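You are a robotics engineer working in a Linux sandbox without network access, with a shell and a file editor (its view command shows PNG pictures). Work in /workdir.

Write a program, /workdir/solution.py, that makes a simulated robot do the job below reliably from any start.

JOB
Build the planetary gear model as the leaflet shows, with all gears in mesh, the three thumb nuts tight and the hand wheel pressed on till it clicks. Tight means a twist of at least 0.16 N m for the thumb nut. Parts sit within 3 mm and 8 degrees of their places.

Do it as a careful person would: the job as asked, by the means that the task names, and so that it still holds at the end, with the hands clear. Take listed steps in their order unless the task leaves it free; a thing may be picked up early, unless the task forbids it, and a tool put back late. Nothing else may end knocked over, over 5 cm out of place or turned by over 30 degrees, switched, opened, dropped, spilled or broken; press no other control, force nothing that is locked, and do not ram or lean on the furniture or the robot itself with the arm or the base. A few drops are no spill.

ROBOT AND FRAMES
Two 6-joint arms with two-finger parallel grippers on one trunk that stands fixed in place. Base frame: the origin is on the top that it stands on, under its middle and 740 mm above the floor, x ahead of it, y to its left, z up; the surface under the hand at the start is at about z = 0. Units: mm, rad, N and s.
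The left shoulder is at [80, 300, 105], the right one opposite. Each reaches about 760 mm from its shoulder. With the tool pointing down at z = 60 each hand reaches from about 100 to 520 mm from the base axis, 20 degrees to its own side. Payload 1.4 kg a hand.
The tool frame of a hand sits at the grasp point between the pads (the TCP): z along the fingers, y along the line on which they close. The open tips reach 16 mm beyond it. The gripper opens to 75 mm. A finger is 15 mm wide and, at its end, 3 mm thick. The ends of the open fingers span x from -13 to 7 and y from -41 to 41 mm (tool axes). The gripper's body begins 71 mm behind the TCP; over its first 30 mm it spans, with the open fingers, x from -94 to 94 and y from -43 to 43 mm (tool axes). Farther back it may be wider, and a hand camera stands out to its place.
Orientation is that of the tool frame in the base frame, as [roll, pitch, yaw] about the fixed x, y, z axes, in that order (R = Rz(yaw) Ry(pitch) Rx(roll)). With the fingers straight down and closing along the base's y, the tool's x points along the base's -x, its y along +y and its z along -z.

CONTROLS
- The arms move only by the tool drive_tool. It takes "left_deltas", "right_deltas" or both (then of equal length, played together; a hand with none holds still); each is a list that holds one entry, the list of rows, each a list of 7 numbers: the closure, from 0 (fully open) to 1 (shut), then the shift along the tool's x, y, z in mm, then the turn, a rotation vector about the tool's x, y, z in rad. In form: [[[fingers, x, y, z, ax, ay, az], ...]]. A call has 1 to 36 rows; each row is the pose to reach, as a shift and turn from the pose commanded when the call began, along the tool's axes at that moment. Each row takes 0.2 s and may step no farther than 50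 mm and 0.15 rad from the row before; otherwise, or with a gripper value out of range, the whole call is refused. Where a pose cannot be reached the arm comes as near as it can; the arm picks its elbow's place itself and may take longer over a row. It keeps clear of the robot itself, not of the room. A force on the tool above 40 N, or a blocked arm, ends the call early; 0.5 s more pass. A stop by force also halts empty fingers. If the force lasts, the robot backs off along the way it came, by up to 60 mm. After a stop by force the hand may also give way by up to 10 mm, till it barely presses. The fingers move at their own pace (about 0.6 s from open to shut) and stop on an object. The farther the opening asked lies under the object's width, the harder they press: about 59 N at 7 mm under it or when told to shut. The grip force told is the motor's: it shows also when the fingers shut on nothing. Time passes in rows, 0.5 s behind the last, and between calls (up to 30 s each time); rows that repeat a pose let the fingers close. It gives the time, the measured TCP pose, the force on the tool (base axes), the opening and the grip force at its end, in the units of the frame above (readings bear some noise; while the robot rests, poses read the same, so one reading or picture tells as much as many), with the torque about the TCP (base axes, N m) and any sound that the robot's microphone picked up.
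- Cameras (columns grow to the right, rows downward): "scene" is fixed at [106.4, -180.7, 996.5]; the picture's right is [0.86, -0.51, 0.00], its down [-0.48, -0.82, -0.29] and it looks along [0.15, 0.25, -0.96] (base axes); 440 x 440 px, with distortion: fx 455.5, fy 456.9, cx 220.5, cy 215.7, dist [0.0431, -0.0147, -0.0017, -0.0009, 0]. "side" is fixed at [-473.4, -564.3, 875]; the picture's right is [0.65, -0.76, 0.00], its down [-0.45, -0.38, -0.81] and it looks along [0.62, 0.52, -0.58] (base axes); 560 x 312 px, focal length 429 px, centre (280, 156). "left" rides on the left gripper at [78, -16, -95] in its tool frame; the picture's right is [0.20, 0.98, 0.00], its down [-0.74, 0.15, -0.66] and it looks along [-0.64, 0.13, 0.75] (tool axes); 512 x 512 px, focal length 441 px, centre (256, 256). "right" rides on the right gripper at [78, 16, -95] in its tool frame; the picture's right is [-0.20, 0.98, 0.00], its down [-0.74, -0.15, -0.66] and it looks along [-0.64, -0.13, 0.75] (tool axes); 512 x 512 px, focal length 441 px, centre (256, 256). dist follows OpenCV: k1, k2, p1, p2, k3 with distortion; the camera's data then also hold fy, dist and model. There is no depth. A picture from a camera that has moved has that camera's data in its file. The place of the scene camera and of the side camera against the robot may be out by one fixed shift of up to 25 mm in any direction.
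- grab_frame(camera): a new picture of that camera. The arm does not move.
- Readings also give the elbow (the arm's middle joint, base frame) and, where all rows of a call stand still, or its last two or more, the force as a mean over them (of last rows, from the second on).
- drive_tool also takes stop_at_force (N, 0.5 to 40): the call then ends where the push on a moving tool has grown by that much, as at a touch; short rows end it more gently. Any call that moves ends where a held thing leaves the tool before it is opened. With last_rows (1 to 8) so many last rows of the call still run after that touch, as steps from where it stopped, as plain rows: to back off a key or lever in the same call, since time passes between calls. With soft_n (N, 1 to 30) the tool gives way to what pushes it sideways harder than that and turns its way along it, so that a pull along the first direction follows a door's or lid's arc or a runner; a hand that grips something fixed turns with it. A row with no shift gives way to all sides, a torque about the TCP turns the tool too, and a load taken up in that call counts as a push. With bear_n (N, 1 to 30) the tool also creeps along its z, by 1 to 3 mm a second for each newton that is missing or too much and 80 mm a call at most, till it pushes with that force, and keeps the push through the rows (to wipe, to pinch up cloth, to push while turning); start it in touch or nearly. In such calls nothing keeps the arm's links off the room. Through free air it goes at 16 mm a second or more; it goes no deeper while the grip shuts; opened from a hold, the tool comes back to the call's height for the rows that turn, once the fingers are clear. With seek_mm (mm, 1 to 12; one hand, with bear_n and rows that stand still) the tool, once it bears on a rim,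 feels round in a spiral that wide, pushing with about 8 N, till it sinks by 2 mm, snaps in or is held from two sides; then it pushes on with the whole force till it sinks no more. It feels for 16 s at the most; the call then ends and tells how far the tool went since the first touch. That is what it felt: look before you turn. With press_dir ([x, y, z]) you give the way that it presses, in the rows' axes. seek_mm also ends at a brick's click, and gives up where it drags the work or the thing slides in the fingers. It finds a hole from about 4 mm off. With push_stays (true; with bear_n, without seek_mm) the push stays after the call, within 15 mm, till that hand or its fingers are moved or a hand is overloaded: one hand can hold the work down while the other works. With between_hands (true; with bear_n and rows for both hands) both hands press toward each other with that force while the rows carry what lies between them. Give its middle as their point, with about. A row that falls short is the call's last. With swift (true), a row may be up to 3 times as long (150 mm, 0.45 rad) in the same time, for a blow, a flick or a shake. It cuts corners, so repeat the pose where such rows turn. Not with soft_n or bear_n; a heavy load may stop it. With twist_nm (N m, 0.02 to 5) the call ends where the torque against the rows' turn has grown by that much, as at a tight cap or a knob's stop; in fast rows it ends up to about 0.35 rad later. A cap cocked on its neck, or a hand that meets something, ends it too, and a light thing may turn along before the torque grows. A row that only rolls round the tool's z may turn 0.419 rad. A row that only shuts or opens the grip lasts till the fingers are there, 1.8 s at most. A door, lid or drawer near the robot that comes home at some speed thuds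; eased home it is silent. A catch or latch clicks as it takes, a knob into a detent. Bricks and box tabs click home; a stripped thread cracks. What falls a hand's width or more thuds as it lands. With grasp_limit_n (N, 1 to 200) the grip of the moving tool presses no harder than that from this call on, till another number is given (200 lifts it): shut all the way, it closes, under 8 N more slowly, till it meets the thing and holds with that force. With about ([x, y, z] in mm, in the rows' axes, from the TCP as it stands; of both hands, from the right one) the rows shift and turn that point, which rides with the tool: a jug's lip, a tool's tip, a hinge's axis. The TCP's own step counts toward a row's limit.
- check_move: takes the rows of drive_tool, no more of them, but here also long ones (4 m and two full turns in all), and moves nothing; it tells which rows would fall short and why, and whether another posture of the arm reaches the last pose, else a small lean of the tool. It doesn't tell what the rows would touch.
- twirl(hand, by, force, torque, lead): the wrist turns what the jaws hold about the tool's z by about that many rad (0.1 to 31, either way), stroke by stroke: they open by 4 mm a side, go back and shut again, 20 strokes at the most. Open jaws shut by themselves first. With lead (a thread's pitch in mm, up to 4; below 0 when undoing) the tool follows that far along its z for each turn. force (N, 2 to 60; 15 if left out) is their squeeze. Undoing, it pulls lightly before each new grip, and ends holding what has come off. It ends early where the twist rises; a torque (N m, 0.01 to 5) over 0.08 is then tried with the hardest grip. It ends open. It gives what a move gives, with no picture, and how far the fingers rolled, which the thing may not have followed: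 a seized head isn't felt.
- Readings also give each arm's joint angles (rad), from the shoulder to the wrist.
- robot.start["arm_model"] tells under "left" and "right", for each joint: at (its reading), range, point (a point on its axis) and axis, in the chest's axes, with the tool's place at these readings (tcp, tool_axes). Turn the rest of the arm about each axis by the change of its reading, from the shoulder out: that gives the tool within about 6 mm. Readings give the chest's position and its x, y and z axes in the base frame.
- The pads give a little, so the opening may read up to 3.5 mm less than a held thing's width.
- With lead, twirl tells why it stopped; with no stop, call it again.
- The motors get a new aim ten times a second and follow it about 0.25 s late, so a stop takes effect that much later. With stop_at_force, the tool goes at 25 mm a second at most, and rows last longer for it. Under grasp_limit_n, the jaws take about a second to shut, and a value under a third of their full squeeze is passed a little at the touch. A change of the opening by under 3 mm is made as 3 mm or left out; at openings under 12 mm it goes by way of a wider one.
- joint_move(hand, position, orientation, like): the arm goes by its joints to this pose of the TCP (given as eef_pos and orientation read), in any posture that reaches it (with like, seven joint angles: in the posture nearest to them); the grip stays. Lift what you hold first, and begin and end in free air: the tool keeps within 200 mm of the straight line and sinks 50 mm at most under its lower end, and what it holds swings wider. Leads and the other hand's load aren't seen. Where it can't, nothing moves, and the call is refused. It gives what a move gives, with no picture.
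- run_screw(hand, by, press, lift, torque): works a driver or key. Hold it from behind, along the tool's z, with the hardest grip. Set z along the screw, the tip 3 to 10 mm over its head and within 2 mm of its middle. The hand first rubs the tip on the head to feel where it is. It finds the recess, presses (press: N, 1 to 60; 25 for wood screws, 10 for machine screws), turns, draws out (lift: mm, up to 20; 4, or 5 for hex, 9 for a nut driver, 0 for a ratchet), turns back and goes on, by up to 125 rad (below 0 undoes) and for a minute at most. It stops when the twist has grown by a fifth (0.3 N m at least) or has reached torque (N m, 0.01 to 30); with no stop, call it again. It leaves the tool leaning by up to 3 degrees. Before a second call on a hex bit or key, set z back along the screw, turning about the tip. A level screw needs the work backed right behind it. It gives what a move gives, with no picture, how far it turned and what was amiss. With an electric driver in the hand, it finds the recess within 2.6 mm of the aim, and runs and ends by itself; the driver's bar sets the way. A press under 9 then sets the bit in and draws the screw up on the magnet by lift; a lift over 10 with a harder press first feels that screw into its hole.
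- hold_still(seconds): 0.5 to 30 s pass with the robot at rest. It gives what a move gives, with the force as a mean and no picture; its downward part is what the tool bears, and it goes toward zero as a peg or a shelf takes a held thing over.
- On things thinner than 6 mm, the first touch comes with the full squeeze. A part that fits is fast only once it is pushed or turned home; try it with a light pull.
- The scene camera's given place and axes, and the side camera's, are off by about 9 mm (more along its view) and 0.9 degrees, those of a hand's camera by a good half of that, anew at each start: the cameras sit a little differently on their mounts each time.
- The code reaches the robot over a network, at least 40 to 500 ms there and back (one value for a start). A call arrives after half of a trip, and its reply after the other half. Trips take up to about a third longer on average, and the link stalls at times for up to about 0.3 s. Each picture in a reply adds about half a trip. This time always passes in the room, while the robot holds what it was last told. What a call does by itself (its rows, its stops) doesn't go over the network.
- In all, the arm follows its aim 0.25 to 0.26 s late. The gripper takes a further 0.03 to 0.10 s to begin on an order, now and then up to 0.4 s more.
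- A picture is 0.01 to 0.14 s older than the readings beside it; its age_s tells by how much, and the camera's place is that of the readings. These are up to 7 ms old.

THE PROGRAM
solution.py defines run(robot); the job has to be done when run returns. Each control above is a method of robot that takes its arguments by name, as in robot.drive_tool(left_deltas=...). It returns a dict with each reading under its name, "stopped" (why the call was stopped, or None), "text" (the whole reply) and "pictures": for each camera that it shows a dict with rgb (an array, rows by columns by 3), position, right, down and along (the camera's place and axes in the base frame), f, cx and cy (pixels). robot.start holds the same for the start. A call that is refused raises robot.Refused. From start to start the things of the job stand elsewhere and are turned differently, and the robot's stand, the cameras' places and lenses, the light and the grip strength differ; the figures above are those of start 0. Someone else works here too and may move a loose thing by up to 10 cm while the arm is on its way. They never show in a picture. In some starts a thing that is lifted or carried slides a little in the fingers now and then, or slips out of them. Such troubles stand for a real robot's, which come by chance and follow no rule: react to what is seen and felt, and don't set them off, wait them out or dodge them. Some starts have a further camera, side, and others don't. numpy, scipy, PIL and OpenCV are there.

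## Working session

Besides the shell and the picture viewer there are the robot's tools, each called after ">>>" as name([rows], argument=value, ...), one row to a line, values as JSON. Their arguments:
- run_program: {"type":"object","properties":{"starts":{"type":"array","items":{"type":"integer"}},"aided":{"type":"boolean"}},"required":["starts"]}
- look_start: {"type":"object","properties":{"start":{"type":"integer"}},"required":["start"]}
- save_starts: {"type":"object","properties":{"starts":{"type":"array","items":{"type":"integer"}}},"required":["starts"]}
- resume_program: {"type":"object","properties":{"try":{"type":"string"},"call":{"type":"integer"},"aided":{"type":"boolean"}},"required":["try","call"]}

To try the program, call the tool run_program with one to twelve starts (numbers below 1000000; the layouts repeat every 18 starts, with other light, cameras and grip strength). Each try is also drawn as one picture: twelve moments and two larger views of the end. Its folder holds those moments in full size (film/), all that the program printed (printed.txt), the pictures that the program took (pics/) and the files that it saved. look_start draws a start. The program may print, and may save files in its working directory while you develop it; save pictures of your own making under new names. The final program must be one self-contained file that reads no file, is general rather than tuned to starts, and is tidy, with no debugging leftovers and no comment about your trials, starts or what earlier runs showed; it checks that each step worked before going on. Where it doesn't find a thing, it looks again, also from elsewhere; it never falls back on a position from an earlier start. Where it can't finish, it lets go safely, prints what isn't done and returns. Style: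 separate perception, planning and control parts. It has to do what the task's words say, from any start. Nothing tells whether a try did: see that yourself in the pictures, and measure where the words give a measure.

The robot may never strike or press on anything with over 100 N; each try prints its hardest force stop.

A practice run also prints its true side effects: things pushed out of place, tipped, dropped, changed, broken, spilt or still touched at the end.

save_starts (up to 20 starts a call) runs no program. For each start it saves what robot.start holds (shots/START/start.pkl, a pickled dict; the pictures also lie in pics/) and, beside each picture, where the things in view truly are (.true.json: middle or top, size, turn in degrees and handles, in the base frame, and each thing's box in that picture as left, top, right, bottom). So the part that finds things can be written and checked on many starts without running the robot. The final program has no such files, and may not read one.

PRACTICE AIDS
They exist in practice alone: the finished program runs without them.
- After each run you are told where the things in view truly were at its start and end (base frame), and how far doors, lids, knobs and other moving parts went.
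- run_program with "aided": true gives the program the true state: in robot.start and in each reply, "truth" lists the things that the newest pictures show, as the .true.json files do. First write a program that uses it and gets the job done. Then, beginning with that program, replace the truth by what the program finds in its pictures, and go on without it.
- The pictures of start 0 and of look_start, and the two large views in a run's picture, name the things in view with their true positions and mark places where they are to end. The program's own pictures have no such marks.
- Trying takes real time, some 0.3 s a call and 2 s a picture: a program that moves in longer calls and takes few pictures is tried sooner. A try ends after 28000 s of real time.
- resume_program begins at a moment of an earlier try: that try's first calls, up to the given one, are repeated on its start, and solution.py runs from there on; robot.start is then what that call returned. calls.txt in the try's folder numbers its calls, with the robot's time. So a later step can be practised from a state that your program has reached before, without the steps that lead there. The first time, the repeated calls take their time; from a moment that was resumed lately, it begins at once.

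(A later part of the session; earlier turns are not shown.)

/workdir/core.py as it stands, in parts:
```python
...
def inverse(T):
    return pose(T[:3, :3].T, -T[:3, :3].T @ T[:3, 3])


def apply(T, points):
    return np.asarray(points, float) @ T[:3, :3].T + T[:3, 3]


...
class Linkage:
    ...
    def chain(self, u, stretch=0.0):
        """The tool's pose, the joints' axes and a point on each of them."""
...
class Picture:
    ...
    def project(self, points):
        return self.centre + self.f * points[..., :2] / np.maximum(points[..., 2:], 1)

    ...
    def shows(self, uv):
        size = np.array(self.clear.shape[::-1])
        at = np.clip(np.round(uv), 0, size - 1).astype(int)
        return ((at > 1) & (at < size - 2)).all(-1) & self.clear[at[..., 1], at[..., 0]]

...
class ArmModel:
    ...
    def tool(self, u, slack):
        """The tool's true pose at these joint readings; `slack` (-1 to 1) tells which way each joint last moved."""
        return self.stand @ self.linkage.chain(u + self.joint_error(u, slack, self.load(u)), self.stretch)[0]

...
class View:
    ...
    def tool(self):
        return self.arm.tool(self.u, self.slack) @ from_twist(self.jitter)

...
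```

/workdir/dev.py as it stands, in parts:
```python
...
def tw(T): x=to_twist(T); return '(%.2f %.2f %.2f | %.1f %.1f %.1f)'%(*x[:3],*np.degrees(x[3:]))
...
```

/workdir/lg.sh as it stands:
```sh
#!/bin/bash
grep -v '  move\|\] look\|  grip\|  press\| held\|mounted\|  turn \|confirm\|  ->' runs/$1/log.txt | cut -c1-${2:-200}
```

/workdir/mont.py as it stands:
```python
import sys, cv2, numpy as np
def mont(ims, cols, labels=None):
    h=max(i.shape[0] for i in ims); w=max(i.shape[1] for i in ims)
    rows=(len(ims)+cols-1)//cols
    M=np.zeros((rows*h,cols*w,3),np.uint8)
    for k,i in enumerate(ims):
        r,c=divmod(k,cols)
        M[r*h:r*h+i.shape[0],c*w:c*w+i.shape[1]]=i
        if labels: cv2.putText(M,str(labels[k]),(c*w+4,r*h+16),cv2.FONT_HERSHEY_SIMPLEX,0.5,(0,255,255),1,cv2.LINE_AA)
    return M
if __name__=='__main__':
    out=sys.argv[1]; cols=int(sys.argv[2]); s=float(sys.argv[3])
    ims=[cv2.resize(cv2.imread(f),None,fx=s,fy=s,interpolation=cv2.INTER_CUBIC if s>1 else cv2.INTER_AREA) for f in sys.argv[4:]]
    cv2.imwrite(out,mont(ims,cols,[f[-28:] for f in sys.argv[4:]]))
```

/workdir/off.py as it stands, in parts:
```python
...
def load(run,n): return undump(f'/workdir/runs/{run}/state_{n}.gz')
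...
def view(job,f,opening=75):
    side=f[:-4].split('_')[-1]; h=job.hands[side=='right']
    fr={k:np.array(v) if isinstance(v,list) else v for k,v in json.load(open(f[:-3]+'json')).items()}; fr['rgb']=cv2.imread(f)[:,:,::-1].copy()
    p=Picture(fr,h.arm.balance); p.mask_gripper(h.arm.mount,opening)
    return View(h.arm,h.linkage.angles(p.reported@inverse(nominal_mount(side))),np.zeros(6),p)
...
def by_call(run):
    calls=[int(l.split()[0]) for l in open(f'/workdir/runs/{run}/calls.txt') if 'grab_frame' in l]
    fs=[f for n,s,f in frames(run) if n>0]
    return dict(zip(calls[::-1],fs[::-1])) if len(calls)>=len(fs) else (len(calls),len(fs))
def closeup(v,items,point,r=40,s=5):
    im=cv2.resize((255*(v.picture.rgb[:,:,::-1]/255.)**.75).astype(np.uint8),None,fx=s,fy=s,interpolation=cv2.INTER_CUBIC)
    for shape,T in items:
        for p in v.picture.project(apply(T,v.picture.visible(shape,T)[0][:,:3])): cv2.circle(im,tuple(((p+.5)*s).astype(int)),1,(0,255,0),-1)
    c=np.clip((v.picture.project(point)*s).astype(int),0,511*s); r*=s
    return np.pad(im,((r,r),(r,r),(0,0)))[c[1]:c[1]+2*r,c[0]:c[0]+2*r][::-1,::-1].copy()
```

```bash
cd /workdir && cat src/30*.py
```

```text
# ======================================================================
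# Perception: edges in pictures, and shapes fitted to them
# ======================================================================

def sample(image, uv):
    grid = uv.reshape(uv.shape[0], -1, 2).astype(np.float32)
    return cv2.remap(image, grid, None, cv2.INTER_LINEAR, borderMode=cv2.BORDER_REPLICATE).reshape(*uv.shape[:-1], -1)


def oriented_edges(image, where):
    """Twelve maps of how plain an edge is, from 0 to 255; the normal of map k points at k * 15 degrees."""
    gx, gy = (cv2.Scharr(image, -1, *d, scale=1 / 32) for d in ((1, 0), (0, 1)))
    xx, xy, yy = (cv2.transform(a * b, np.full((1, 3), 1 / 3)) for a, b in ((gx, gx), (gx, gy), (gy, gy)))
    gain = where / (cv2.blur(image.mean(2), (3, 3)) + 25)
    maps = np.empty((12, *xx.shape), np.uint8)
    for k in range(6):
        c, s, _ = np.float32(ray(k * PI / 12))
        across = np.maximum(c * c * xx + 2 * c * s * xy + s * s * yy, 0)
        excess = np.sqrt(across) - np.sqrt(np.maximum(xx + yy - across, 0))
        for index, sign in ((k, 1), (k + 6, -1)):
            grade = np.maximum(sign * excess - 0.5, 0) * gain
            maps[index] = 255 * grade / (grade + 0.05)
    return maps


def facing_of(angle):
    return np.round(angle * 12 / PI).astype(int) % 12


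def smeared(maps, blur):
    reach = cv2.getStructuringElement(cv2.MORPH_ELLIPSE, (2 * (blur // 2) + 1,) * 2)
    return np.array([cv2.GaussianBlur(cv2.dilate(m, reach), (0, 0), 0.6 * blur) for m in maps])


@dataclass
class Fit:
    """A shape fitted to a picture. The edges' cost of a twist x from `pose` is x'Hx - 2b'x."""
    pose: np.ndarray        # in the camera's frame
    H: np.ndarray
    b: np.ndarray
    score: float            # how well the visible outline lies on edges, 0 to 1
    seen: float             # the share of the outline that is in view


class Picture:
    def __init__(self, frame, balance=1.0):
        self.frame, self.rgb, self.f = frame, frame["rgb"], frame["f"]
        self.centre = np.array([frame["cx"], frame["cy"]]) - 0.5
        axes = np.stack([frame["right"], frame["down"], frame["along"]], 1)
        self.reported = pose(Rotation.from_matrix(axes).as_matrix(), frame["position"])
        self.clear = np.ones(self.rgb.shape[:2], bool)
        self.balance, self.maps = balance, {}

    @cached_property
    def image(self):
        return cv2.GaussianBlur(np.float32(self.rgb * self.balance), (0, 0), 0.6)

    @cached_property
    def slopes(self):
        return [cv2.Scharr(self.image, -1, *d, scale=1 / 32) for d in ((1, 0), (0, 1))]

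    @cached_property
    def light(self):
        return cv2.GaussianBlur(self.image.mean(2), (0, 0), 2)

    def forget(self):
        """Frees the memory that the derived images take."""
        self.maps = {}
        for name in ("image", "slopes", "light"):
            self.__dict__.pop(name, None)

    def project(self, points):
        return self.centre + self.f * points[..., :2] / np.maximum(points[..., 2:], 1)

    def mask_gripper(self, mount, opening):
        pieces = [[(x, y, z) for x in (8, -60) for y in (-60, 60) for z in (-64, -85)]]
        for side in (1, -1):
            pieces += [on_finger(p, side, opening) for p in (FINGER[1:6], np.r_[FINGER[[0, 1, 5, 6, 7]], FINGER_ROOT])]
        mask = np.zeros(self.clear.shape, np.uint8)
        for piece in pieces:
            cv2.fillConvexPoly(mask, cv2.convexHull(np.round(self.project(apply(inverse(mount), piece))).astype(np.int32)), 1)
        self.clear = cv2.dilate(mask, np.ones((7, 7), np.uint8)) == 0

    def shows(self, uv):
        size = np.array(self.clear.shape[::-1])
        at = np.clip(np.round(uv), 0, size - 1).astype(int)
        return ((at > 1) & (at < size - 2)).all(-1) & self.clear[at[..., 1], at[..., 0]]

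    def trace(self, T, edges):
        """Edges as points in the camera's frame, their pixels and their normals in the picture."""
        points = apply(T, edges[:, :3])
        uv = self.project(points)
        t = self.project(points + 0.1 * edges[:, 3:] @ T[:3, :3].T) - uv
        return points, uv, t[:, ::-1] * (-1, 1) / (norm(t, axis=1)[:, None] + 1e-9)

    def contrast(self, uv, normal, along=(0.0,), dark=False):
        """Strength of the edges with these normals at these pixels: raw, and graded from 0 to 1.

        With `dark`, only edges count whose darker side is the one the normal points to."""
        tangent = normal[..., ::-1] * (-1, 1)
        gx, gy = (np.mean([sample(g, uv + k * tangent) for k in along], 0) for g in self.slopes)
        across, aslant = (np.sqrt(np.mean((gx * d[..., :1] + gy * d[..., 1:]) ** 2, -1)) for d in (normal, tangent))
        grade = np.maximum(across - aslant - 0.4, 0) / (sample(self.light, uv)[..., 0] + 25)
        if dark:
            grade *= np.sum(gx * normal[..., :1] + gy * normal[..., 1:], -1) < 0
        return across, grade / (grade + 0.04) * self.shows(uv)

    def nearest_edges(self, uv, normal, reach, dark):
        """For each pixel, the offset along its normal to the likeliest edge, and that edge's grade."""
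        steps = np.arange(-reach - 0.5, reach + 0.51, 0.5)
        raw, grade = self.contrast(uv[:, None] + steps[:, None] * normal[:, None], normal[:, None], (-1, 0, 1), dark)
        a, b, c = raw[:, :-2], raw[:, 1:-1], raw[:, 2:]
        grade = grade[:, 1:-1] * ((b >= a) & (b > c))
        offset = steps[1:-1] + np.clip(0.25 * (a - c) / np.minimum(a - 2 * b + c, -1e-6), -0.5, 0.5)
        best = np.arange(len(uv)), np.argmax(grade * np.exp(-(offset / reach) ** 2), 1)
        return offset[best], grade[best]

    def visible(self, shape, T, others=(), spacing=3.0, slop=1.0):
        """The edges of a shape at T that should be in view, and their share of its outline."""
        eye = inverse(T)[:3, 3]
        edges = shape.outline(eye, spacing * norm(eye) / self.f)
        points = apply(T, edges[:, :3])
        keep = self.shows(self.project(points)) & (points[:, 2] > 20)
        for other, place in others:
            back = inverse(place)
            keep &= ~other.hides(apply(back, points), back[:3, 3], slop)
        return edges[keep], keep.mean() if len(keep) else 0.0

    def sensitivity(self, T, edges, points, normal):
        """How far each edge moves along its normal, in pixels, for a twist of the shape."""
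        g = self.f / points[:, 2:] * np.c_[normal, -np.sum(normal * points[:, :2], 1) / points[:, 2]] @ T[:3, :3]
        return np.c_[g, np.cross(edges[:, :3], g)]

    def edge_maps(self, blur):
        if blur not in self.maps:
            self.maps[blur] = smeared(self.edge_maps(0), blur) if blur else oriented_edges(self.image, self.clear)
        return self.maps[blur]

    def match(self, uv, normal, blur):
        """How well each of many outlines lies on edges with these normals, from 0 to 1."""
        at = np.clip(np.round(uv), 0, self.clear.shape[0] - 1).astype(int)
        return self.edge_maps(blur)[facing_of(bearing_of(normal.T)), at[..., 1], at[..., 0]].mean(1) / 255

    def slide(self, shape, T, reach, others):
        """Shifts a shape across the line of sight to where it meets most edges. Gives the score and the pose."""
        edges, seen = self.visible(shape, T, others, spacing=5.0)
        if seen < 0.5:
            return 0.0, T
        _, uv, normal = self.trace(T, edges)
        shifts = np.stack(np.meshgrid(*[np.linspace(-reach, reach, 15)] * 2), -1).reshape(-1, 2)
        scores = self.match(uv + shifts[:, None] * self.f / T[2, 3], normal, 2)
        return scores.max(), shift(*shifts[scores.argmax()]) @ T

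    def search(self, shape, T, covariance, others=(), count=400):
        """The pose near T at which a shape meets most edges, found by a shrinking random search."""
        edges = self.visible(shape, T, others)[0]
        if len(edges) < 6:
            return T
        edges = edges[np.linspace(0, len(edges) - 1, min(len(edges), 140)).astype(int)]
        points, _, normal = self.trace(T, edges)
        J = self.sensitivity(T, edges, points, normal)
        stiffness, prior = J.T @ J / len(J), np.linalg.inv(covariance)
        spread = np.sqrt(np.trace(stiffness @ covariance))
        random = np.random.default_rng(0)
        x = random.standard_normal((3 * count, 6)) @ np.linalg.cholesky(covariance).T
        for blur in [b for b in (6, 6, 4, 4) if b < 0.6 * spread] + [2, 2, 1, 1]:
            turned = np.einsum("kij,nj->kni", Rotation.from_rotvec(x[:, 3:]).as_matrix(), edges[:, :3], optimize=True)
            score = self.match(self.project(apply(T, turned + x[:, None, :3])), normal, blur) - 0.003 * np.sum(x @ prior * x, 1)
            best = x[np.argsort(-score)[:count // 16]]
            stride = np.linalg.cholesky(np.linalg.inv(stiffness / (0.4 * blur) ** 2 + 4 * prior))
            x = np.r_[best, np.repeat(best, 16, 0) + random.standard_normal((16 * len(best), 6)) @ stride.T]
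        return T @ from_twist(best[0])

    def fit(self, shape, T, prior, reaches=(4, 3, 2, 2), others=(), mean=None):
        """Fits a shape's pose to the edges near it; `prior` is the information about `mean`, in the shape's frame."""
        mean = T if mean is None else mean
        for reach in reaches:
            edges, seen = self.visible(shape, T, others)
            if len(edges) < 6:
                return Fit(T, np.zeros((6, 6)), np.zeros(6), 0.0, 0.0)
            points, uv, normal = self.trace(T, edges)
            offset, grade = self.nearest_edges(uv, normal, reach, shape.dark)
            J = self.sensitivity(T, edges, points, normal)
            x, away, scale = np.zeros(6), to_twist(inverse(mean) @ T), max(0.6, 0.3 * reach)
            for _ in range(4):
                weight = grade / (1 + ((offset - J @ x) / scale) ** 2) ** 2 / scale ** 2
                H, b = J.T @ (J * weight[:, None]), J.T @ (weight * offset)
                x = np.linalg.solve(H + prior, b - prior @ away)
            T = T @ from_twist(x)
        score = np.mean(grade * np.exp(-0.5 * ((offset - J @ x) / 0.8) ** 2))
        return Fit(T, H, b - H @ x, score / shape.plainness(inverse(T)[:3, 3]), seen)


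def nominal_mount(side):
    """Where a hand's camera is meant to sit, in the tool's frame."""
    s = 1 if side == "left" else -1
    right, along = np.array([0.203 * s, 0.979, 0]), np.array([-0.643, 0.1333 * s, 0.754])
    return pose(Rotation.from_matrix(np.stack([right, np.cross(along, right), along], 1)).as_matrix(), (77.8, -16 * s, -94.5))


def measure_mount(pictures, side, opening):
    """Where the camera really sits, from the outline of the dark fingers in its pictures."""
    picture = Picture({**pictures[0].frame, "rgb": np.mean([p.rgb for p in pictures], 0)})
    fingers, nominal = Fingers(opening), inverse(nominal_mount(side))
    steps = np.arange(-50.0, 51, 2)
    shifts = np.array(list(itertools.product(steps, steps)))
    light = np.log(picture.image.mean(2) + 15)
    back = adjoint(nominal)
    prior = back.T @ information(5, 5, 5, 0.006, 0.006, 0.006) @ back
    fits = []
    for depth in (-8, 0, 8):
        T = shift(z=depth) @ nominal
        _, uv, normal = picture.trace(T, picture.visible(fingers, T, spacing=8)[0])
        outside, inside = (sample(light, uv[:, None] + shifts + k * normal[:, None]) for k in (-5, 5))
        T = shift(*shifts[np.tanh(2 * (outside - inside)).mean(0).argmax()] * 130 / picture.f) @ T
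        fits.append(picture.fit(fingers, T, prior, (10, 7, 5, 4, 3, 2, 2), mean=nominal))
    return inverse(max(fits, key=lambda f: f.score).pose)


class Ground:
    """A picture laid flat on a level plane, to search it for the faces of parts."""
    RANGE = 480.0

    def __init__(self, picture, camera, z, grain):
        self.z, self.grain = z, grain
        corners = np.array([(u, v, 1.0) for u in (-0.58, 0.58) for v in (-0.58, 0, 0.58)]) @ camera[:3, :3].T
        corners *= ((camera[2, 3] - z) / np.maximum(-corners[:, 2], 0.05))[:, None]
        corners = camera[:2, 3] + corners[:, :2] * np.minimum(1, self.RANGE / norm(corners, axis=1))[:, None]
        self.origin = corners.min(0) - 30
        x, y = (np.arange(a, b, grain, np.float32) for a, b in zip(self.origin, corners.max(0) + 30))
        back = np.float32(inverse(camera) @ shift(z=z))[:3].T
        points = x[:, None] * back[0] + y[:, None, None] * back[1] + back[3]
        uv = picture.project(points)
        self.shown = (picture.shows(uv) & (points[..., 2] > 20) & (norm(points, axis=2) < self.RANGE)).astype(np.uint8)
        self.rgb = sample(cv2.GaussianBlur(picture.image, (0, 0), 0.6 * grain), uv)
        self.grades = oriented_edges(self.rgb, self.shown)

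    def total(self, maps, offsets):
        """The mean of these maps, each read at its offset from every cell."""
        cells = np.round(offsets / self.grain).astype(int)
        h, w = self.shown.shape
        out = np.zeros((h, w), np.uint16)
        for source, (i, j) in zip(maps, cells):
            if abs(i) < w and abs(j) < h:
                out[max(-j, 0):h - max(j, 0), max(-i, 0):w - max(i, 0)] += source[max(j, 0):h + min(j, 0), max(i, 0):w + min(i, 0)]
        return out / np.float32(len(cells))

    def search(self, edges, spots, colour, turns, blur, least, count):
        """Poses of the best matches to a face that has these edges, and this colour at these spots."""
        grades = smeared(self.grades, blur)
        colour = np.uint8(255 * colour(self.rgb)) * self.shown
        best, which = np.zeros((2, *self.shown.shape), np.float32)
        for turn in turns:
            R = rz(turn).T
            facing = facing_of(bearing_of(edges[:, 3:].T) + turn + PI / 2)
            at = (edges[:, :3] @ R)[:, :2]
            if turn == turns[0] or len(turns) > 4:
                shown = np.maximum(self.total([self.shown] * len(at), at), 0.65)
                tint = self.total([colour] * len(spots), (spots @ R)[:, :2]) / shown / 255
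            score = self.total([grades[k] for k in facing], at) / shown / 255 * np.minimum(tint, 1)
            which[score > best] = turn
            best = np.maximum(best, score)
        found = []
        while len(found) < count and best.max() > least:
            j, i = np.unravel_index(best.argmax(), best.shape)
            found.append(pose(rz(which[j, i]), (*(self.origin + self.grain * np.array([i, j])), self.z)))
            cv2.circle(best, (int(i), int(j)), int(min(np.abs(edges[:, :2]).max(), 30) / self.grain) + 1, 0, -1)
        return found


def ramp(x, low, high):
    return np.clip((x - low) / (high - low), 0, 1)


def find_base(picture, camera, base, loose, others=()):
    """The best fit of the base anywhere in a picture, or None. `loose` allows for an uncalibrated camera."""
    ground = Ground(picture, camera, base.levels[0], 3.0)
    bright = np.percentile(ground.rgb.max(2)[ground.shown > 0], 75)

    def slate(rgb):
        return ramp(rgb.max(2) / bright, 1.0, 0.72) * ramp(rgb.min(2) / (rgb.max(2) + 8), 0.5, 0.65)

    square = repeated(line((75, -70, 0), (75, 70, 0), 16), 4)
    spots = np.r_[square[::2, :3] * 0.8, square[1::3, :3] * 0.5]
    prior = information(12, 12, 12, 0.05, 0.05, 0.06) if loose else information(8, 8, 2, 0.01, 0.01, 0.06)
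    fits = []
    for T in ground.search(square, spots, slate, np.arange(0, PI / 2, PI / 36), 3 if loose else 2, 0.1, 2):
        for k in range(4):
            start = inverse(camera) @ T @ pose(rz(k * PI / 2))
            start = picture.search(base, start, np.linalg.inv(prior), others)
            fits.append(picture.fit(base, start, prior, (5, 4, 3, 2, 2), others))
    best = max(fits, key=lambda f: f.score * min(f.seen, 0.6), default=None)
    return best if best and best.score > (0.45 if loose else 0.38) and best.seen > 0.55 else None


def red(rgb):
    return ramp(rgb[..., 1] / (rgb[..., 0] + 1), 0.66, 0.45) * ramp(rgb[..., 0], 20, 40)


def yellow(rgb):
    return ramp((rgb[..., 1] - rgb[..., 2]) / (rgb[..., 0] + 10), 0.27, 0.42)


def white(rgb):
    return ramp(rgb[..., 2] / (rgb[..., 0] + 1), 0.55, 0.72) * ramp(rgb.min(-1), 50, 90)


def black(rgb):
    return ramp(rgb.max(-1), 85, 45)


def blue(rgb):
    return ramp(rgb[..., 2] / (rgb[..., 0] + 10), 1.25, 1.7)


def amber(rgb):
    return np.maximum(yellow(rgb), ramp((rgb[..., 2] + 2) / (rgb[..., 1] + 2), 0.4, 0.27))


def brass(rgb):
    return np.maximum(amber(rgb), ramp(rgb[..., 0], 130, 200) * ramp(rgb[..., 2] / (rgb[..., 0] + 1), 1.02, 0.92))


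def any_colour(rgb):
    return np.ones(rgb.shape[:-1])


# For each part, the large ones first: the colour of its face, the radius of a circle there
# that has this colour, and the height at which to look for the face.
LOOKS = {RING: (blue, 62.0, 26), BRIDGE: (any_colour, 13.0, 26), WHEEL: (red, 14.0, 26), SUN: (red, 12.0, 12),
         PLANET: (yellow, 11.0, 12), BEARING: (red, 7.7, 20), NUT: (brass, 8.0, 20), SPACER: (white, 6.8, 12),
         SLEEVE: (black, 3.0, 20)}


def face_height(shape):
    return shape.face or shape.height


def steepness(T):
    """The sine of the angle at which the camera looks down on the face of a shape at T."""
    return inverse(T)[2, 3] / norm(T[:3, 3])


def side_colour(shape):
    return {NUT: amber, BEARING: white}.get(shape, LOOKS[shape][0])


def colour_match(picture, shape, T):
    """How well a shape at T (in the camera's frame) has its colour, from 0 to 1."""
    colour, radius, _ = LOOKS[shape]
    spots = arc(radius, face_height(shape) if steepness(T) > 0 else shape.foot, radius / 4)
    if abs(steepness(T)) < (0.92 if shape in (NUT, SLEEVE) else 0.25):
        *_, radius, bottom, top = max(shape.tubes(), key=lambda tube: tube[5] - tube[4])
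        colour, spots = side_colour(shape), arc(radius, (bottom + top) / 2, 1.0, bearing_of(inverse(T)[:3, 3]), 1.8)
    uv = picture.project(apply(T, spots[:, :3]))
    uv = uv[picture.shows(uv)]
    return float(colour(sample(picture.image, uv[None])).mean()) if len(uv) else 0.5


def fit_shape(picture, shape, T, covariance, others=(), shaded=False):
    """Fits a shape that is believed to be at T, with this covariance. Colours count unless it is in the hand's shade."""
    covariance = np.array(covariance)
    if not shape.period:
        covariance[5] = covariance[:, 5] = 0
        covariance[5, 5] = 1e-8
    start = picture.search(shape, T, covariance, others)
    fit = picture.fit(shape, start, np.linalg.inv(covariance), (3, 2, 2), others, T)
    if shape in LOOKS and not shaded and colour_match(picture, shape, fit.pose) < 0.4:
        fit.score *= 0.5
    return fit


def sighting_doubt(shape, T, tilt):
    """The covariance of a pose that comes from one picture: its distance is the least sure."""
    sight = T[:3, 3] @ T[:3, :3] / norm(T[:3, 3])
    own = np.diag([1.5, 1.5, 1.0, tilt, tilt, 0.1]) ** 2 + np.pad(40 * np.outer(sight, sight), (0, 3))
    return adjoint(shift(*shape.middle)) @ own @ adjoint(shift(*shape.middle)).T


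def fit_tumbled(picture, camera, shape, point, floor, others):
    """The best fit of a shape that rests any way up on a floor, and is seen in the direction of a point."""
    eye, starts = camera[:3, 3], []
    for R in shape.orientations():
        height = floor - shape.lowest(shape.centred(R, 0))
        T = shape.centred(R, eye + (point - eye) * (height - eye[2]) / (point[2] - eye[2]))
        starts.append(picture.slide(shape, inverse(camera) @ T, 4 + min(shape.radius, 25) / 4, others))
    starts = sorted(starts, key=lambda start: -start[0] * min(1.0, 0.5 + colour_match(picture, shape, start[1])))[:5]
    return max((fit_shape(picture, shape, T, sighting_doubt(shape, T, 0.15), others) for _, T in starts), key=lambda fit: fit.score)


def patches(picture, camera, shape, z):
    """Points at height z, in the directions of patches that have a shape's colour and about its size."""
    mask = cv2.morphologyEx(np.uint8((side_colour(shape)(picture.image) > 0.5) & picture.clear), cv2.MORPH_OPEN, np.ones((5, 5)))
    _, _, stats, centres = cv2.connectedComponentsWithStats(mask)
    for area, uv in zip(stats[1:, cv2.CC_STAT_AREA], centres[1:]):
        sight = camera[:3, :3] @ np.r_[(uv - picture.centre) / picture.f, 1]
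        depth = (camera[2, 3] - z) / max(-sight[2], 0.01)
        if depth * norm(sight) < 400 and 0.2 < area * (depth / picture.f / shape.radius) ** 2 / PI < 3:
            yield camera[:3, 3] + depth * sight


def detect(picture, camera, shapes, wanted, others=(), raised=0.0, tumbled=False):
    """Finds parts of these shapes that `others` do not account for, at poses for which `wanted` holds.

    They are taken to be about upright unless `tumbled` is set."""
    grounds, found, others = {}, [], list(others)
    for shape in (s for s in LOOKS if s in shapes):
        colour, radius, z = LOOKS[shape]
        z, grain = z + raised, 2.0 if shape.radius > 21 else 1.25
        if (z, grain) not in grounds:
            grounds[z, grain] = Ground(picture, camera, z, grain)
        edges = shape.edges(1000 * UP, 1.0)
        edges = edges[np.abs(edges[:, 2] - face_height(shape) + 1) < 1.1]
        edges = edges[np.linspace(0, len(edges) - 1, 48).astype(int)]
        turns = np.arange(0, shape.period, PI / 24) if shape.period else [0.0]
        faces = grounds[z, grain].search(edges, arc(radius, 0, radius / 2)[:, :3], colour, turns, 2, 0.2, 7)
        starts = [(T @ shift(z=-face_height(shape)), k < 2) for k, T in enumerate(faces)]
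        if tumbled:
            starts += [(shift(*p - shape.middle), True) for p in patches(picture, camera, shape, raised + 3 + shape.middle[2])]
        for T, likely in starts:
            start = inverse(camera) @ T
            if not wanted(shape, T) or picture.visible(shape, start, others, slop=2.5)[1] < 0.5:
                continue
            fit = fit_shape(picture, shape, start, sighting_doubt(shape, start, 0.015), others)
            if fit.score < 0.66:
                other = (fit_tumbled(picture, camera, shape, apply(T, shape.middle), raised + 2, others) if tumbled and likely
                         else fit_shape(picture, shape, start, sighting_doubt(shape, start, 0.2), others))
                fit = other if other.score > fit.score + 0.08 else fit
            if fit.score > 0.5 and fit.seen > 0.6 and wanted(shape, camera @ fit.pose):
                found.append((shape, fit))
                others.append((shape, fit.pose))
    return found
```

```bash
cd /workdir && cat > o10.py <<'E'
from off import *
from mont import mont
run='039_start73'; fr=by_call(run); job=load(run,1256); print(tw(job.scene.base.pose))
p=job.scene.base.position*(1,1,0)+(308-322,-52-35,10)
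out=[]
for n,f in fr.items():
    if 614<n<1256:
        v=view(job,f); q=apply(inverse(v.camera),p); uv=v.picture.project(q)
        if q[2]>0 and v.picture.shows(uv[None])[0] and norm(q)<330: out.append((n,v,q))
out.sort(key=lambda x:x[0]); print([(n,round(norm(q))) for n,v,q in out])
ims=[closeup(v,[],q,64,3) for n,v,q in out[:16]]
cv2.imwrite('view/a.png',mont(ims,4,[str(o[0]) for o in out[:16]]))
E
python3 o10.py
```

```text
(318.50 31.83 25.05 | 0.0 0.1 3.7)
[(623, 231), (625, 291), (628, 224), (632, 258), (634, 219), (641, 291), (648, 263), (657, 321), (659, 330), (661, 324), (664, 252), (666, 308), (670, 300), (678, 273), (680, 255), (682, 219), (686, 217), (692, 256), (694, 257), (696, 218), (701, 316), (739, 326), (741, 315), (760, 256), (762, 215), (871, 220), (874, 281), (876, 317), (878, 293), (881, 224), (890, 268), (892, 325), (896, 259), (898, 314), (900, 279), (902, 253), (904, 290), (911, 233), (913, 262), (919, 259), (922, 277), (924, 321), (929, 257), (931, 262), (933, 222), (937, 249), (939, 261), (941, 219), (967, 273), (969, 279), (971, 274), (989, 227), (991, 256), (1088, 233), (1090, 291), (1130, 325), (1132, 313), (1153, 268), (1155, 261), (1157, 218), (1162, 320), (1219, 217), (1227, 257), (1229, 219)]
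```

View /workdir/view/a.png

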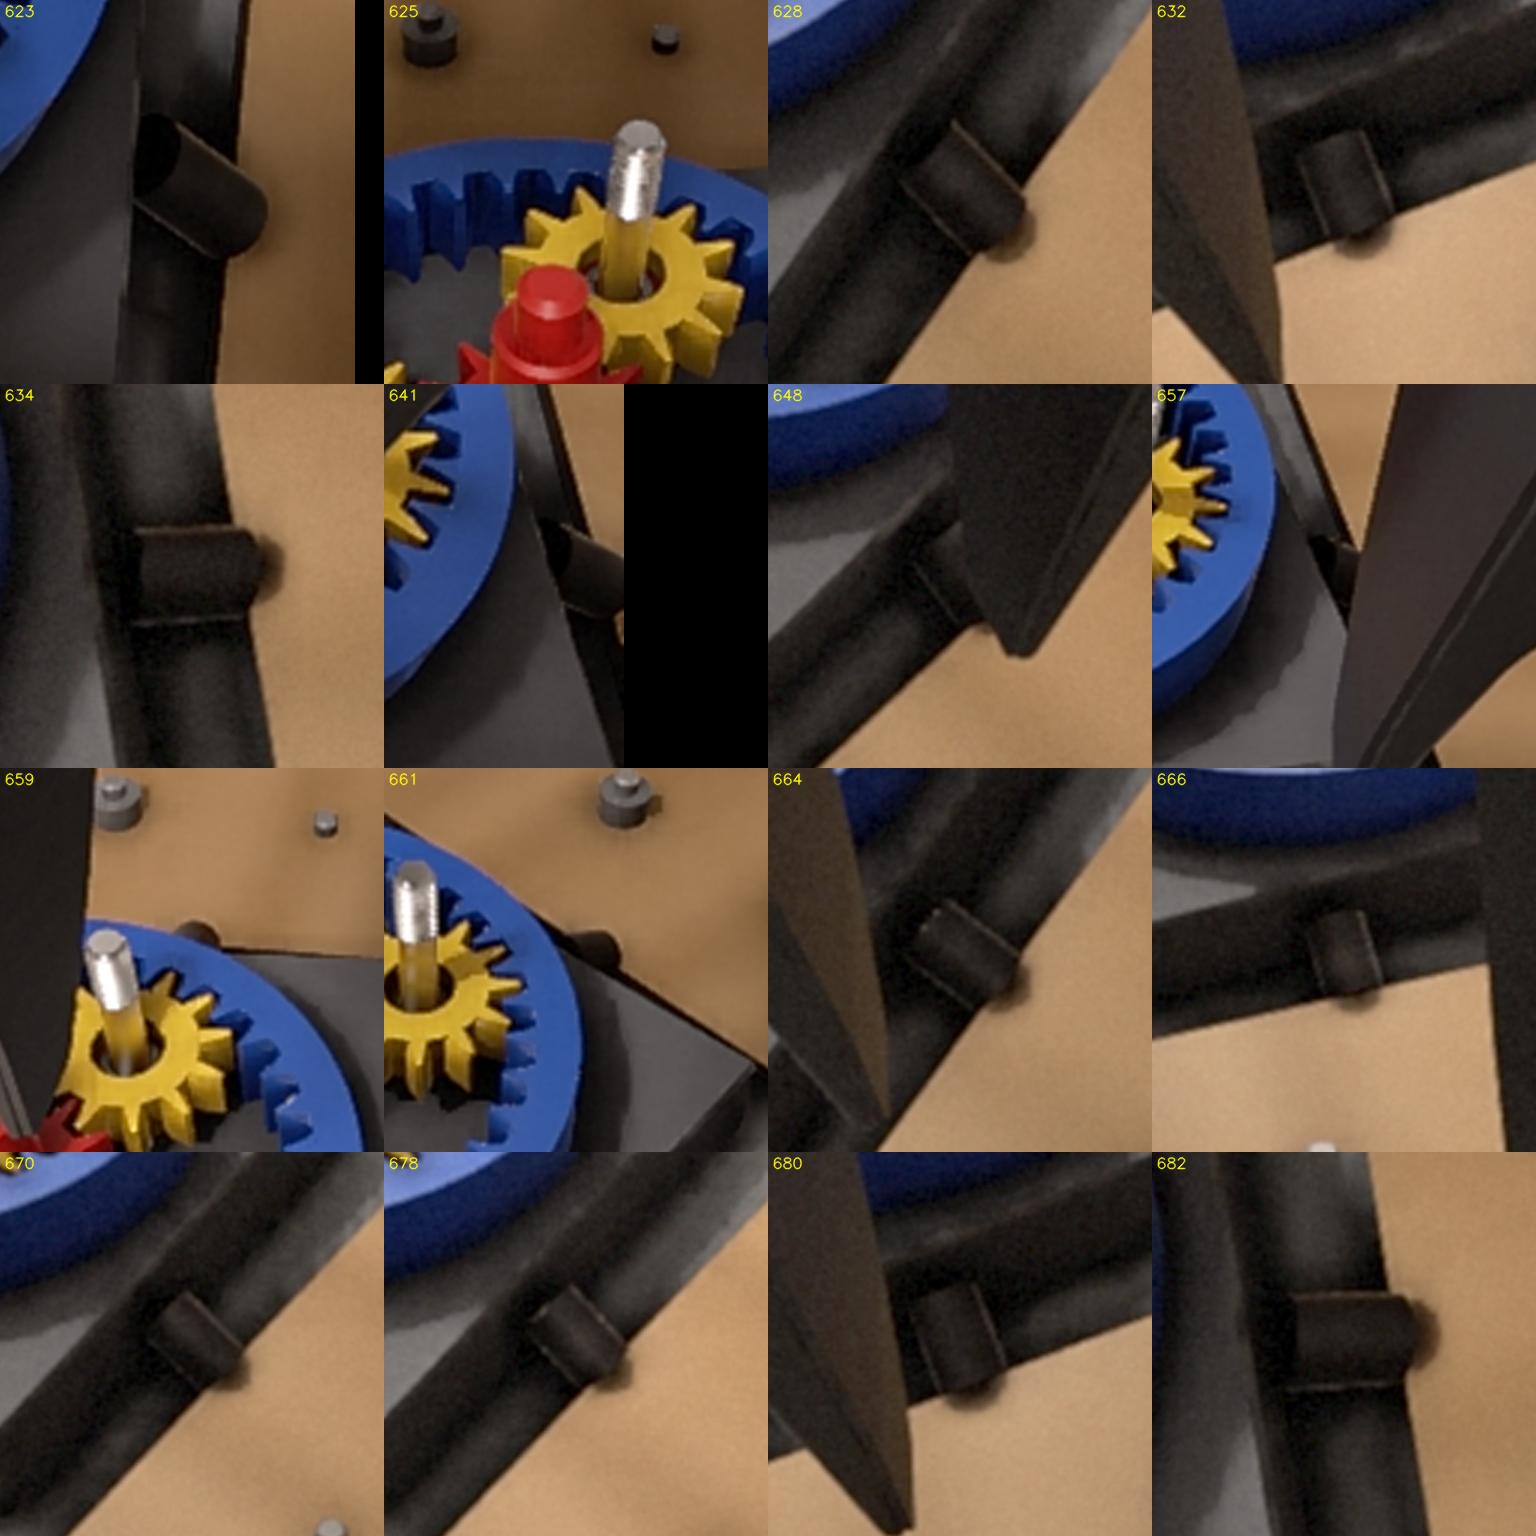

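```bash
cd /workdir && for r in runs/0[23]*_start*; do [ -f $r/log.txt ] && { n=$(grep -c '\] take' $r/log.txt); d=$(grep -c 'DROP' $r/log.txt); s=$(grep 'TROUBLE.*slipped' $r/log.txt | sed 's/TROUBLE (.the //; s/has slipped from the fingers., array//; s/<-.*recover/rec/; s/<-.*bring//; s/follow note//' | tr -s ' ' | tr '\n' ';'); echo "$(basename $r) takes=$n drops=$d $s"; }; done | cut -c1-330 | awk '$2!="takes=0"'
```

```text
020_start5 takes=2 drops=0 
021_start5 takes=2 drops=0 
022_start5 takes=1 drops=0 
023_start5 takes=2 drops=0 
025_start5 takes=5 drops=0 
026_start5 takes=2 drops=0 
034_start36 takes=2 drops=0 
034_start43 takes=3 drops=0 
034_start44 takes=3 drops=0 
034_start50 takes=3 drops=0 
035_start54 takes=4 drops=0 
035_start55 takes=5 drops=2 [173] sleeve ([397.74, -80.76, 116.98])) mount travel ;[187] sleeve ([384.48, -46.9 , 118.59])) mount travel ;
035_start57 takes=5 drops=2 [137] spacer ([320.89, -16.85, 110.5 ])) mount travel ;[178] bearing ([ 349.08, -191.59, 110.59])) mount travel ;[193] bearing ([359.31, -43.8 , 111.2 ])) mount travel ;
035_start58 takes=4 drops=3 [145] thumb nut ([411.05, -62.93, 117.34])) mount travel ;[258] thumb nut ([404.05, -37.2 , 113.4 ])) mount travel ;[590] thumb nut ([396.9 , -18.52, 117.61])) mount travel ;
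035_start59 takes=5 drops=2 [358] sun gear ([298.98, 203.49, 133.7 ])) mount travel ;[402] hand wheel ([ 411.49, -109.56, 123.7 ])) mount travel ;
035_start60 takes=4 drops=1 [204] planet gear ([321.07, 140.07, 112.82])) mount travel ;
035_start63 takes=4 drops=0 [278] thumb nut ([299.72, 71.73, 112.5 ])) mount travel ;
036_start64 takes=4 drops=0 
036_start65 takes=1 drops=0 
036_start66 takes=3 drops=0 
036_start67 takes=5 drops=0 
036_start69 takes=13 drops=0 
036_start71 takes=17 drops=0 
039_start72 takes=26 drops=0 
039_start73 takes=17 drops=0 [572] sleeve ([ 194.47, -188.1 , 56.43])) rec set_down travel ;[614] sleeve ([303.14, -29.14, 116.91])) mount travel ;
039_start75 takes=20 drops=0 
039_start76 takes=20 drops=0 
039_start78 takes=18 drops=0 [356] bearing ([ 343.2 , -110.87, 67.01])) take clear_off rise move ;[616] sleeve ([359.14, -72.67, 117.37])) mount travel ;
039_start79 takes=21 drops=0 
039_start80 takes=21 drops=0 
039_start81 takes=22 drops=0 
039_start84 takes=7 drops=0 [516] spacer ([201.67, 68.2 , 109.49])) mount travel ;
039_start86 takes=20 drops=0 
```

```bash
cd /workdir && ./lg.sh 039_start84 250 | grep -v 'out of reach, app\|^spacer on' | cut -c1-420 | head -40; echo; ./lg.sh 039_start78 250 | sed -n '/slipped/,$p' | grep -v '^sleeve on' | cut -c1-260 | head -24
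```

```text
[111] TEXT drive_tool ['the right upper arm leant on something, up to 25 N'] ['stopped', 'text', 'time', "right joints allow a turn about the tool's z of", 'the right upper arm leant on something, up to 25 N', 'pictures']
[113] !! drive_tool stopped in row 2 (right hand): the arm was blocked; the commanded pose is now the measured one []
[113] TEXT drive_tool ['hardest press of base, trunk or arm so far: 35 N', 'stops so far: 1', 'stopped in row 2 (right hand): the arm was blocked; the commanded pose is now the measured one'] ['stopped', 'text', 'time', "right joints allow a turn abo
looking round: the right hand was stopped on its way: stopped in row 2 (right hand): the arm was blocked; the commanded pose is now the measured one
[129] search () []
[129] base (272.63 199.36 24.99 | 0.0 0.2 -7.1) bench [  5.53 410.24  92.01] 3.0 lacking [] bearing(274,46,13.9 t0|2.33/15) bearing(273,-73,14.1 t0|1.51/12) bearing(274,-14,14.1 t0|1.08/10) bridge(354,357,19.7 t0|3.15/11) hand wh(354,-135,6.0 t0|2.15
[129] ===== spacer on the centre pin  t=204 cpu=62 real=414 mem=239
[197] take left spacer(216,-13,6.2 t0|2.29/10) cost 1.4  tilt 0.00
[224]  ONPIN spacer z 0.14 (seat 0) 0.81 seen 0.70
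[224] ===== spacer on the centre pin placed z 0.14 t=249 cpu=65 real=479 mem=240
[224] ===== spacer on post 1  t=249 cpu=65 real=479 mem=240
[274] take left spacer(215,-73,6.3 t0|2.40/11) cost 1.4  tilt 0.00
[303]  ONPIN spacer z 0.17 (seat 0) 0.80 seen 0.70
[303] ===== spacer on post 1 placed z 0.17 t=295 cpu=67 real=542 mem=258
[303] ===== spacer on post 2  t=295 cpu=67 real=542 mem=258
[337] take right spacer(34,-150,0.2 t0|0.68/4) cost 5.7 RELAY [126.   2.   0.] tilt 0.00
[343] !! drive_tool stopped in row 3 (right hand): the force on the tool passed its limit at 59 N (the readings are from after the stop) (hand on the robot's body); the commanded pose is now the measured one []
[343] TROUBLE ("the right hand was stopped: stopped in row 3 (right hand): the force on the tool passed its limit at 59 N (the readings are from after the stop) (hand on the robot's body); the commanded pose is now the measured one",) <- build advanc
[343] ##### recover spacer on post 2 None t=309 cpu=68 real=556 mem=258
[352]  ONPIN spacer None 0.10 seen 0.70
[354]  ONPIN spacer None 0.07 seen 0.71
[356]  ONPIN spacer None 0.12 seen 0.69
[356] search (None, (0.0,)) ['spacer']
[380] ##### recovered bearing(274,46,13.9 t0|2.88/18) bearing(273,-73,14.1 t0|2.52/15) bearing(273,-14,14.1 t0|2.24/15) bridge(354,357,19.7 t0|3.47/12) hand wh(354,-135,6.0 t0|2.15/11) planet (230,400,6.0 t0|1.70/9) planet (231,472,6.0 t0|1.60/7) pla
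[380] ===== spacer on post 2  t=368 cpu=75 real=618 mem=267
[380] take left spacer(273,200,25.2 t1|0.39/2) cost 1.9  tilt 0.01
[382] TROUBLE ('the spacer is not where it was seen', array([272.84, 199.58,  25.15])) <- build advance bring take
[382] ##### recover spacer on post 2 [272.84 199.58  25.15] t=370 cpu=76 real=621 mem=267
[389]  ONPIN spacer None 0.09 seen 0.71
[391]  ONPIN spacer None 0.06 seen 0.69
[393]  ONPIN spacer None 0.09 seen 0.69
[393] search (array([272.84, 199.58,  25.15]), (0.0,)) ['spacer']
[469] ##### recovered bearing(274,46,14.0 t0|5.64/29) bearing(273,-74,14.1 t0|2.62/18) bearing(273,-14,14.1 t0|3.11/21) bridge(354,357,19.8 t0|6.90/23) hand wh(354,-136,6.0 t0|2.42/12) planet (230,400,6.0 t0|2.73/12) planet (231,472,6.0 t0|1.93/8) pl
[469] ===== spacer on post 2  t=502 cpu=104 real=762 mem=347
[469] take right spacer(411,-182,5.0 t30|1.65/11) cost 7.5 RELAY [126.   2.   0.] tilt 0.12
[479] set_down [126.   2.   0.] 7.535145456797764
[502] take left spacer(124,2,0.0 t0|1.00/1) cost 1.9  tilt 0.00
[516] TEXT drive_tool ['heard: thud'] ['stopped', 'text', 'time', "left joints allow a turn about the tool's z of", 'heard', 'hardest press of base, trunk or arm so far', 'stops so far', 'stopped in row 6 (left hand)', 'pictures']
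[516] TROUBLE ('the spacer has slipped from the fingers', array([201.67,  68.2 , 109.49])) <- build advance bring mount travel follow note
[516] ##### recover spacer on post 2 [201.67  68.2  109.49] t=544 cpu=105 real=802 mem=347

[356] TROUBLE ('the bearing has slipped from the fingers', array([ 343.2 , -110.87,   67.01])) <- build advance bring take clear_off rise move follow note
bearing on post 3: the bearing has slipped from the fingers
[356] ##### recover bearing on post 3 [ 343.2  -110.87   67.01] t=480 cpu=76 real=789 mem=262
[360] search (array([ 343.2 , -110.87,   67.01]), (0.0, 0.8, -0.8)) ['bearing']
[366] ##### recovered bearing(346,-110,14.1 t0|0.68/3) bridge(427,202,19.9 t0|3.40/12) hand wh(426,-292,5.8 t0|3.70/14) planet (304,317,5.9 t0|2.42/8) planet (303,245,6.0 t0|1.73/6) planet (304,389,6.1 t0|1.02/7) ring ge(432,338,6.0 t0|1.67/6) sleeve
[366] ===== bearing on post 3  t=493 cpu=77 real=801 mem=262
[366] take right bearing(346,-110,14.1 t0|0.68/3) cost 1.9  tilt 0.20
[388]  ONPIN bearing z 8.34 (seat 8) 0.78 seen 0.84
[388] ===== bearing on post 3 placed z 8.34 t=525 cpu=78 real=853 mem=262
[388] ===== sun gear  t=525 cpu=78 real=853 mem=262
[397] take left sun gea(208,290,-0.1 t0|0.45/3) cost 1.9  tilt 0.20
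[424]  ONPIN sun gear z 7.13 (seat 8) 0.63 seen 1.00
[424] ===== sun gear placed z 7.13 t=566 cpu=80 real=905 mem=262
[424] ===== planet gear on post 1  t=566 cpu=80 real=905 mem=262
[424] take left planet (303,245,6.0 t0|2.26/8) cost 1.8  tilt 0.20
[470]  ONPIN planet gear z 7.39 (seat 8) 0.74 seen 0.67
[470] ===== planet gear on post 1 placed z 7.39 t=632 cpu=84 real=1004 mem=397
[470] ===== planet gear on post 2  t=632 cpu=84 real=1004 mem=397
[470] take left planet (303,317,6.0 t0|3.57/12) cost 1.4  tilt 0.00
[507]  ONPIN planet gear z 7.56 (seat 8) 0.67 seen 0.85
[507] ===== planet gear on post 2 placed z 7.56 t=683 cpu=87 real=1071 mem=397
[507] ===== planet gear on post 3  t=683 cpu=87 real=1071 mem=397
[507] take left planet (304,389,6.2 t0|1.60/9) cost 3.8  tilt 0.40
[539]  ONPIN planet gear z 7.26 (seat 8) 0.66 seen 0.51
```

```bash
cd /workdir && sed -n '105,116p' runs/039_start84/calls.txt | cut -c1-300; grep -h 'leant\|hardest press' runs/0*/log.txt runs/0*/printed.txt | cut -c1-170 | sort | uniq | head -20; grep -l 'leant' runs/0*/log.txt; python3 - <<'E'
import sys; sys.path.insert(0,'/workdir')
from off import *
job=load('039_start73',1079)
for h in job.hands: print(h.side,h.u,h.linkage.chain(h.u)[2].round(0),h.arm.tool(h.u,0)[:3,3])
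job=load('039_start84',129); fr=by_call('039_start84')
for n in sorted(fr):
    if 96<n<120:
        v=view(job,fr[n]); print(n,v.arm.side,v.u,v.arm.linkage.chain(v.u)[2][2:5].round(0).tolist(),v.tool[:3,3])
E
```

```text
105 156.5 s drive_tool
106 156.6 s grab_frame
107 159.9 s drive_tool
108 159.9 s grab_frame
109 165.1 s drive_tool
110 165.2 s grab_frame
111 168.4 s drive_tool
112 168.5 s grab_frame
113 169.6 s drive_tool
114 183.1 s drive_tool
115 183.2 s grab_frame
116 186.6 s drive_tool
[1079] TEXT drive_tool ['the right forearm leant on something, up to 30 N', 'stops so far: 1'] ['stopped', 'text', 'time', "right joints allow a turn about the tool's z o
[111] TEXT drive_tool ['the right upper arm leant on something, up to 25 N'] ['stopped', 'text', 'time', "right joints allow a turn about the tool's z of", 'the right upp
[113] TEXT drive_tool ['hardest press of base, trunk or arm so far: 35 N', 'stops so far: 1', 'stopped in row 2 (right hand): the arm was blocked; the commanded pose is n
[135] TEXT drive_tool ['the right forearm leant on something, up to 150 N', 'hardest press of base, trunk or arm so far: 146 N', 'stops so far: 1', 'stopped in row 9 (rig
[516] TEXT drive_tool ['heard: thud'] ['stopped', 'text', 'time', "left joints allow a turn about the tool's z of", 'heard', 'hardest press of base, trunk or arm so far',
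runs/036_start69/log.txt
runs/039_start73/log.txt
runs/039_start84/log.txt
left [ 0.1  -1.79  1.71  0.06 -0.   -0.03] [[ 60. 300. 105.]
 [ 80. 302. 105.]
 [ 24. 296. 363.]
 [274. 321. 383.]
 [276. 321. 309.]
 [276. 321. 309.]] [232.73 313.11 142.32]
right [-1.62 -1.79  1.82  0.09 -0.   -0.15] [[  60. -300.  105.]
 [  59. -320.  105.]
 [  62. -264.  363.]
 [  48. -516.  354.]
 [  49. -506.  280.]
 [  49. -506.  280.]] [  57.58 -438.56  118.52]
98 right [ 0.52 -1.33  1.35 -0.1  -0.03  0.69] [[131.0, -259.0, 362.0], [349.0, -133.0, 359.0], [355.0, -130.0, 285.0]] [ 338.4  -177.5   113.65]
100 right [ 0.53 -1.34  1.34 -0.1  -0.03 -0.7 ] [[130.0, -259.0, 362.0], [347.0, -130.0, 361.0], [353.0, -127.0, 287.0]] [ 310.84 -125.13  115.5 ]
102 right [ 0.62 -1.08  0.99 -0.   -0.03  0.69] [[177.0, -217.0, 338.0], [382.0, -71.0, 362.0], [388.0, -67.0, 289.0]] [ 377.26 -116.44  116.39]
104 right [ 0.62 -1.08  0.99  0.   -0.03 -0.69] [[179.0, -216.0, 337.0], [383.0, -70.0, 360.0], [388.0, -67.0, 286.0]] [345.   -71.03 114.61]
106 right [ 0.6  -1.83  1.82 -0.09 -0.03  0.68] [[21.0, -327.0, 360.0], [229.0, -184.0, 361.0], [235.0, -180.0, 288.0]] [ 221.32 -226.91  115.85]
108 right [ 0.6  -1.81  1.82 -0.09 -0.03 -0.7 ] [[25.0, -324.0, 361.0], [232.0, -181.0, 359.0], [238.0, -178.0, 285.0]] [ 192.89 -177.99  113.52]
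110 right [ 1.76 -2.04  1.95 -0.01 -0.03  0.69] [[79.0, -398.0, 340.0], [31.0, -151.0, 363.0], [30.0, -144.0, 290.0]] [  69.28 -176.56  115.34]
112 right [ 1.78 -2.05  1.97 -0.01 -0.03 -0.72] [[82.0, -399.0, 340.0], [28.0, -153.0, 360.0], [27.0, -147.0, 286.0]] [  11.76 -191.87  112.33]
115 right [ 0.58 -1.81  1.82 -0.09 -0.03  0.7 ] [[24.0, -324.0, 361.0], [234.0, -185.0, 359.0], [239.0, -181.0, 285.0]] [ 225.26 -228.5   113.62]
117 right [ 0.61 -1.82  1.82 -0.09 -0.03 -0.7 ] [[23.0, -326.0, 361.0], [230.0, -182.0, 361.0], [235.0, -179.0, 287.0]] [ 190.99 -179.08  115.53]
```

>>> look_start(start=84)

```text
time: 0.0
left_eef_pos: [398.8, 297.1, 123.5]
left_orientation: [-3.134, 0.005, -3.138]
left_contact_force: [-0.6, -0.2, 0.0]
left_wrist_torque: [0.04, 0.01, -0.03]
left_grip_width: 74.9
left_gripper_force: 0.0
left_joint angles: [0.005, 0.431, 0.0, 1.304, 1.401, 1.564, 0.007]
left_elbow: [190.0, 299.0, 345.0]
right_eef_pos: [399.5, -297.5, 131.1]
right_orientation: [3.136, 0.009, 3.136]
right_contact_force: [0.2, 0.6, -0.3]
right_wrist_torque: [-0.03, 0.0, -0.03]
right_grip_width: 74.9
right_gripper_force: 0.0
right_joint angles: [0.003, 0.433, 0.0, 1.271, 1.429, 1.566, 0.009]
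right_elbow: [191.0, -299.9, 344.9]
chest position: [0.0, -0.0, 105.0]
chest axes: [[1.0, 0.0, 0.0], [0.0, 1.0, 0.0], [0.0, 0.0, 1.0]]
pictures: runs/041_start84/pics/000_scene.png, runs/041_start84/pics/000_right.png, runs/041_start84/pics/000_left.png, runs/041_start84/pics/000_side.png
```

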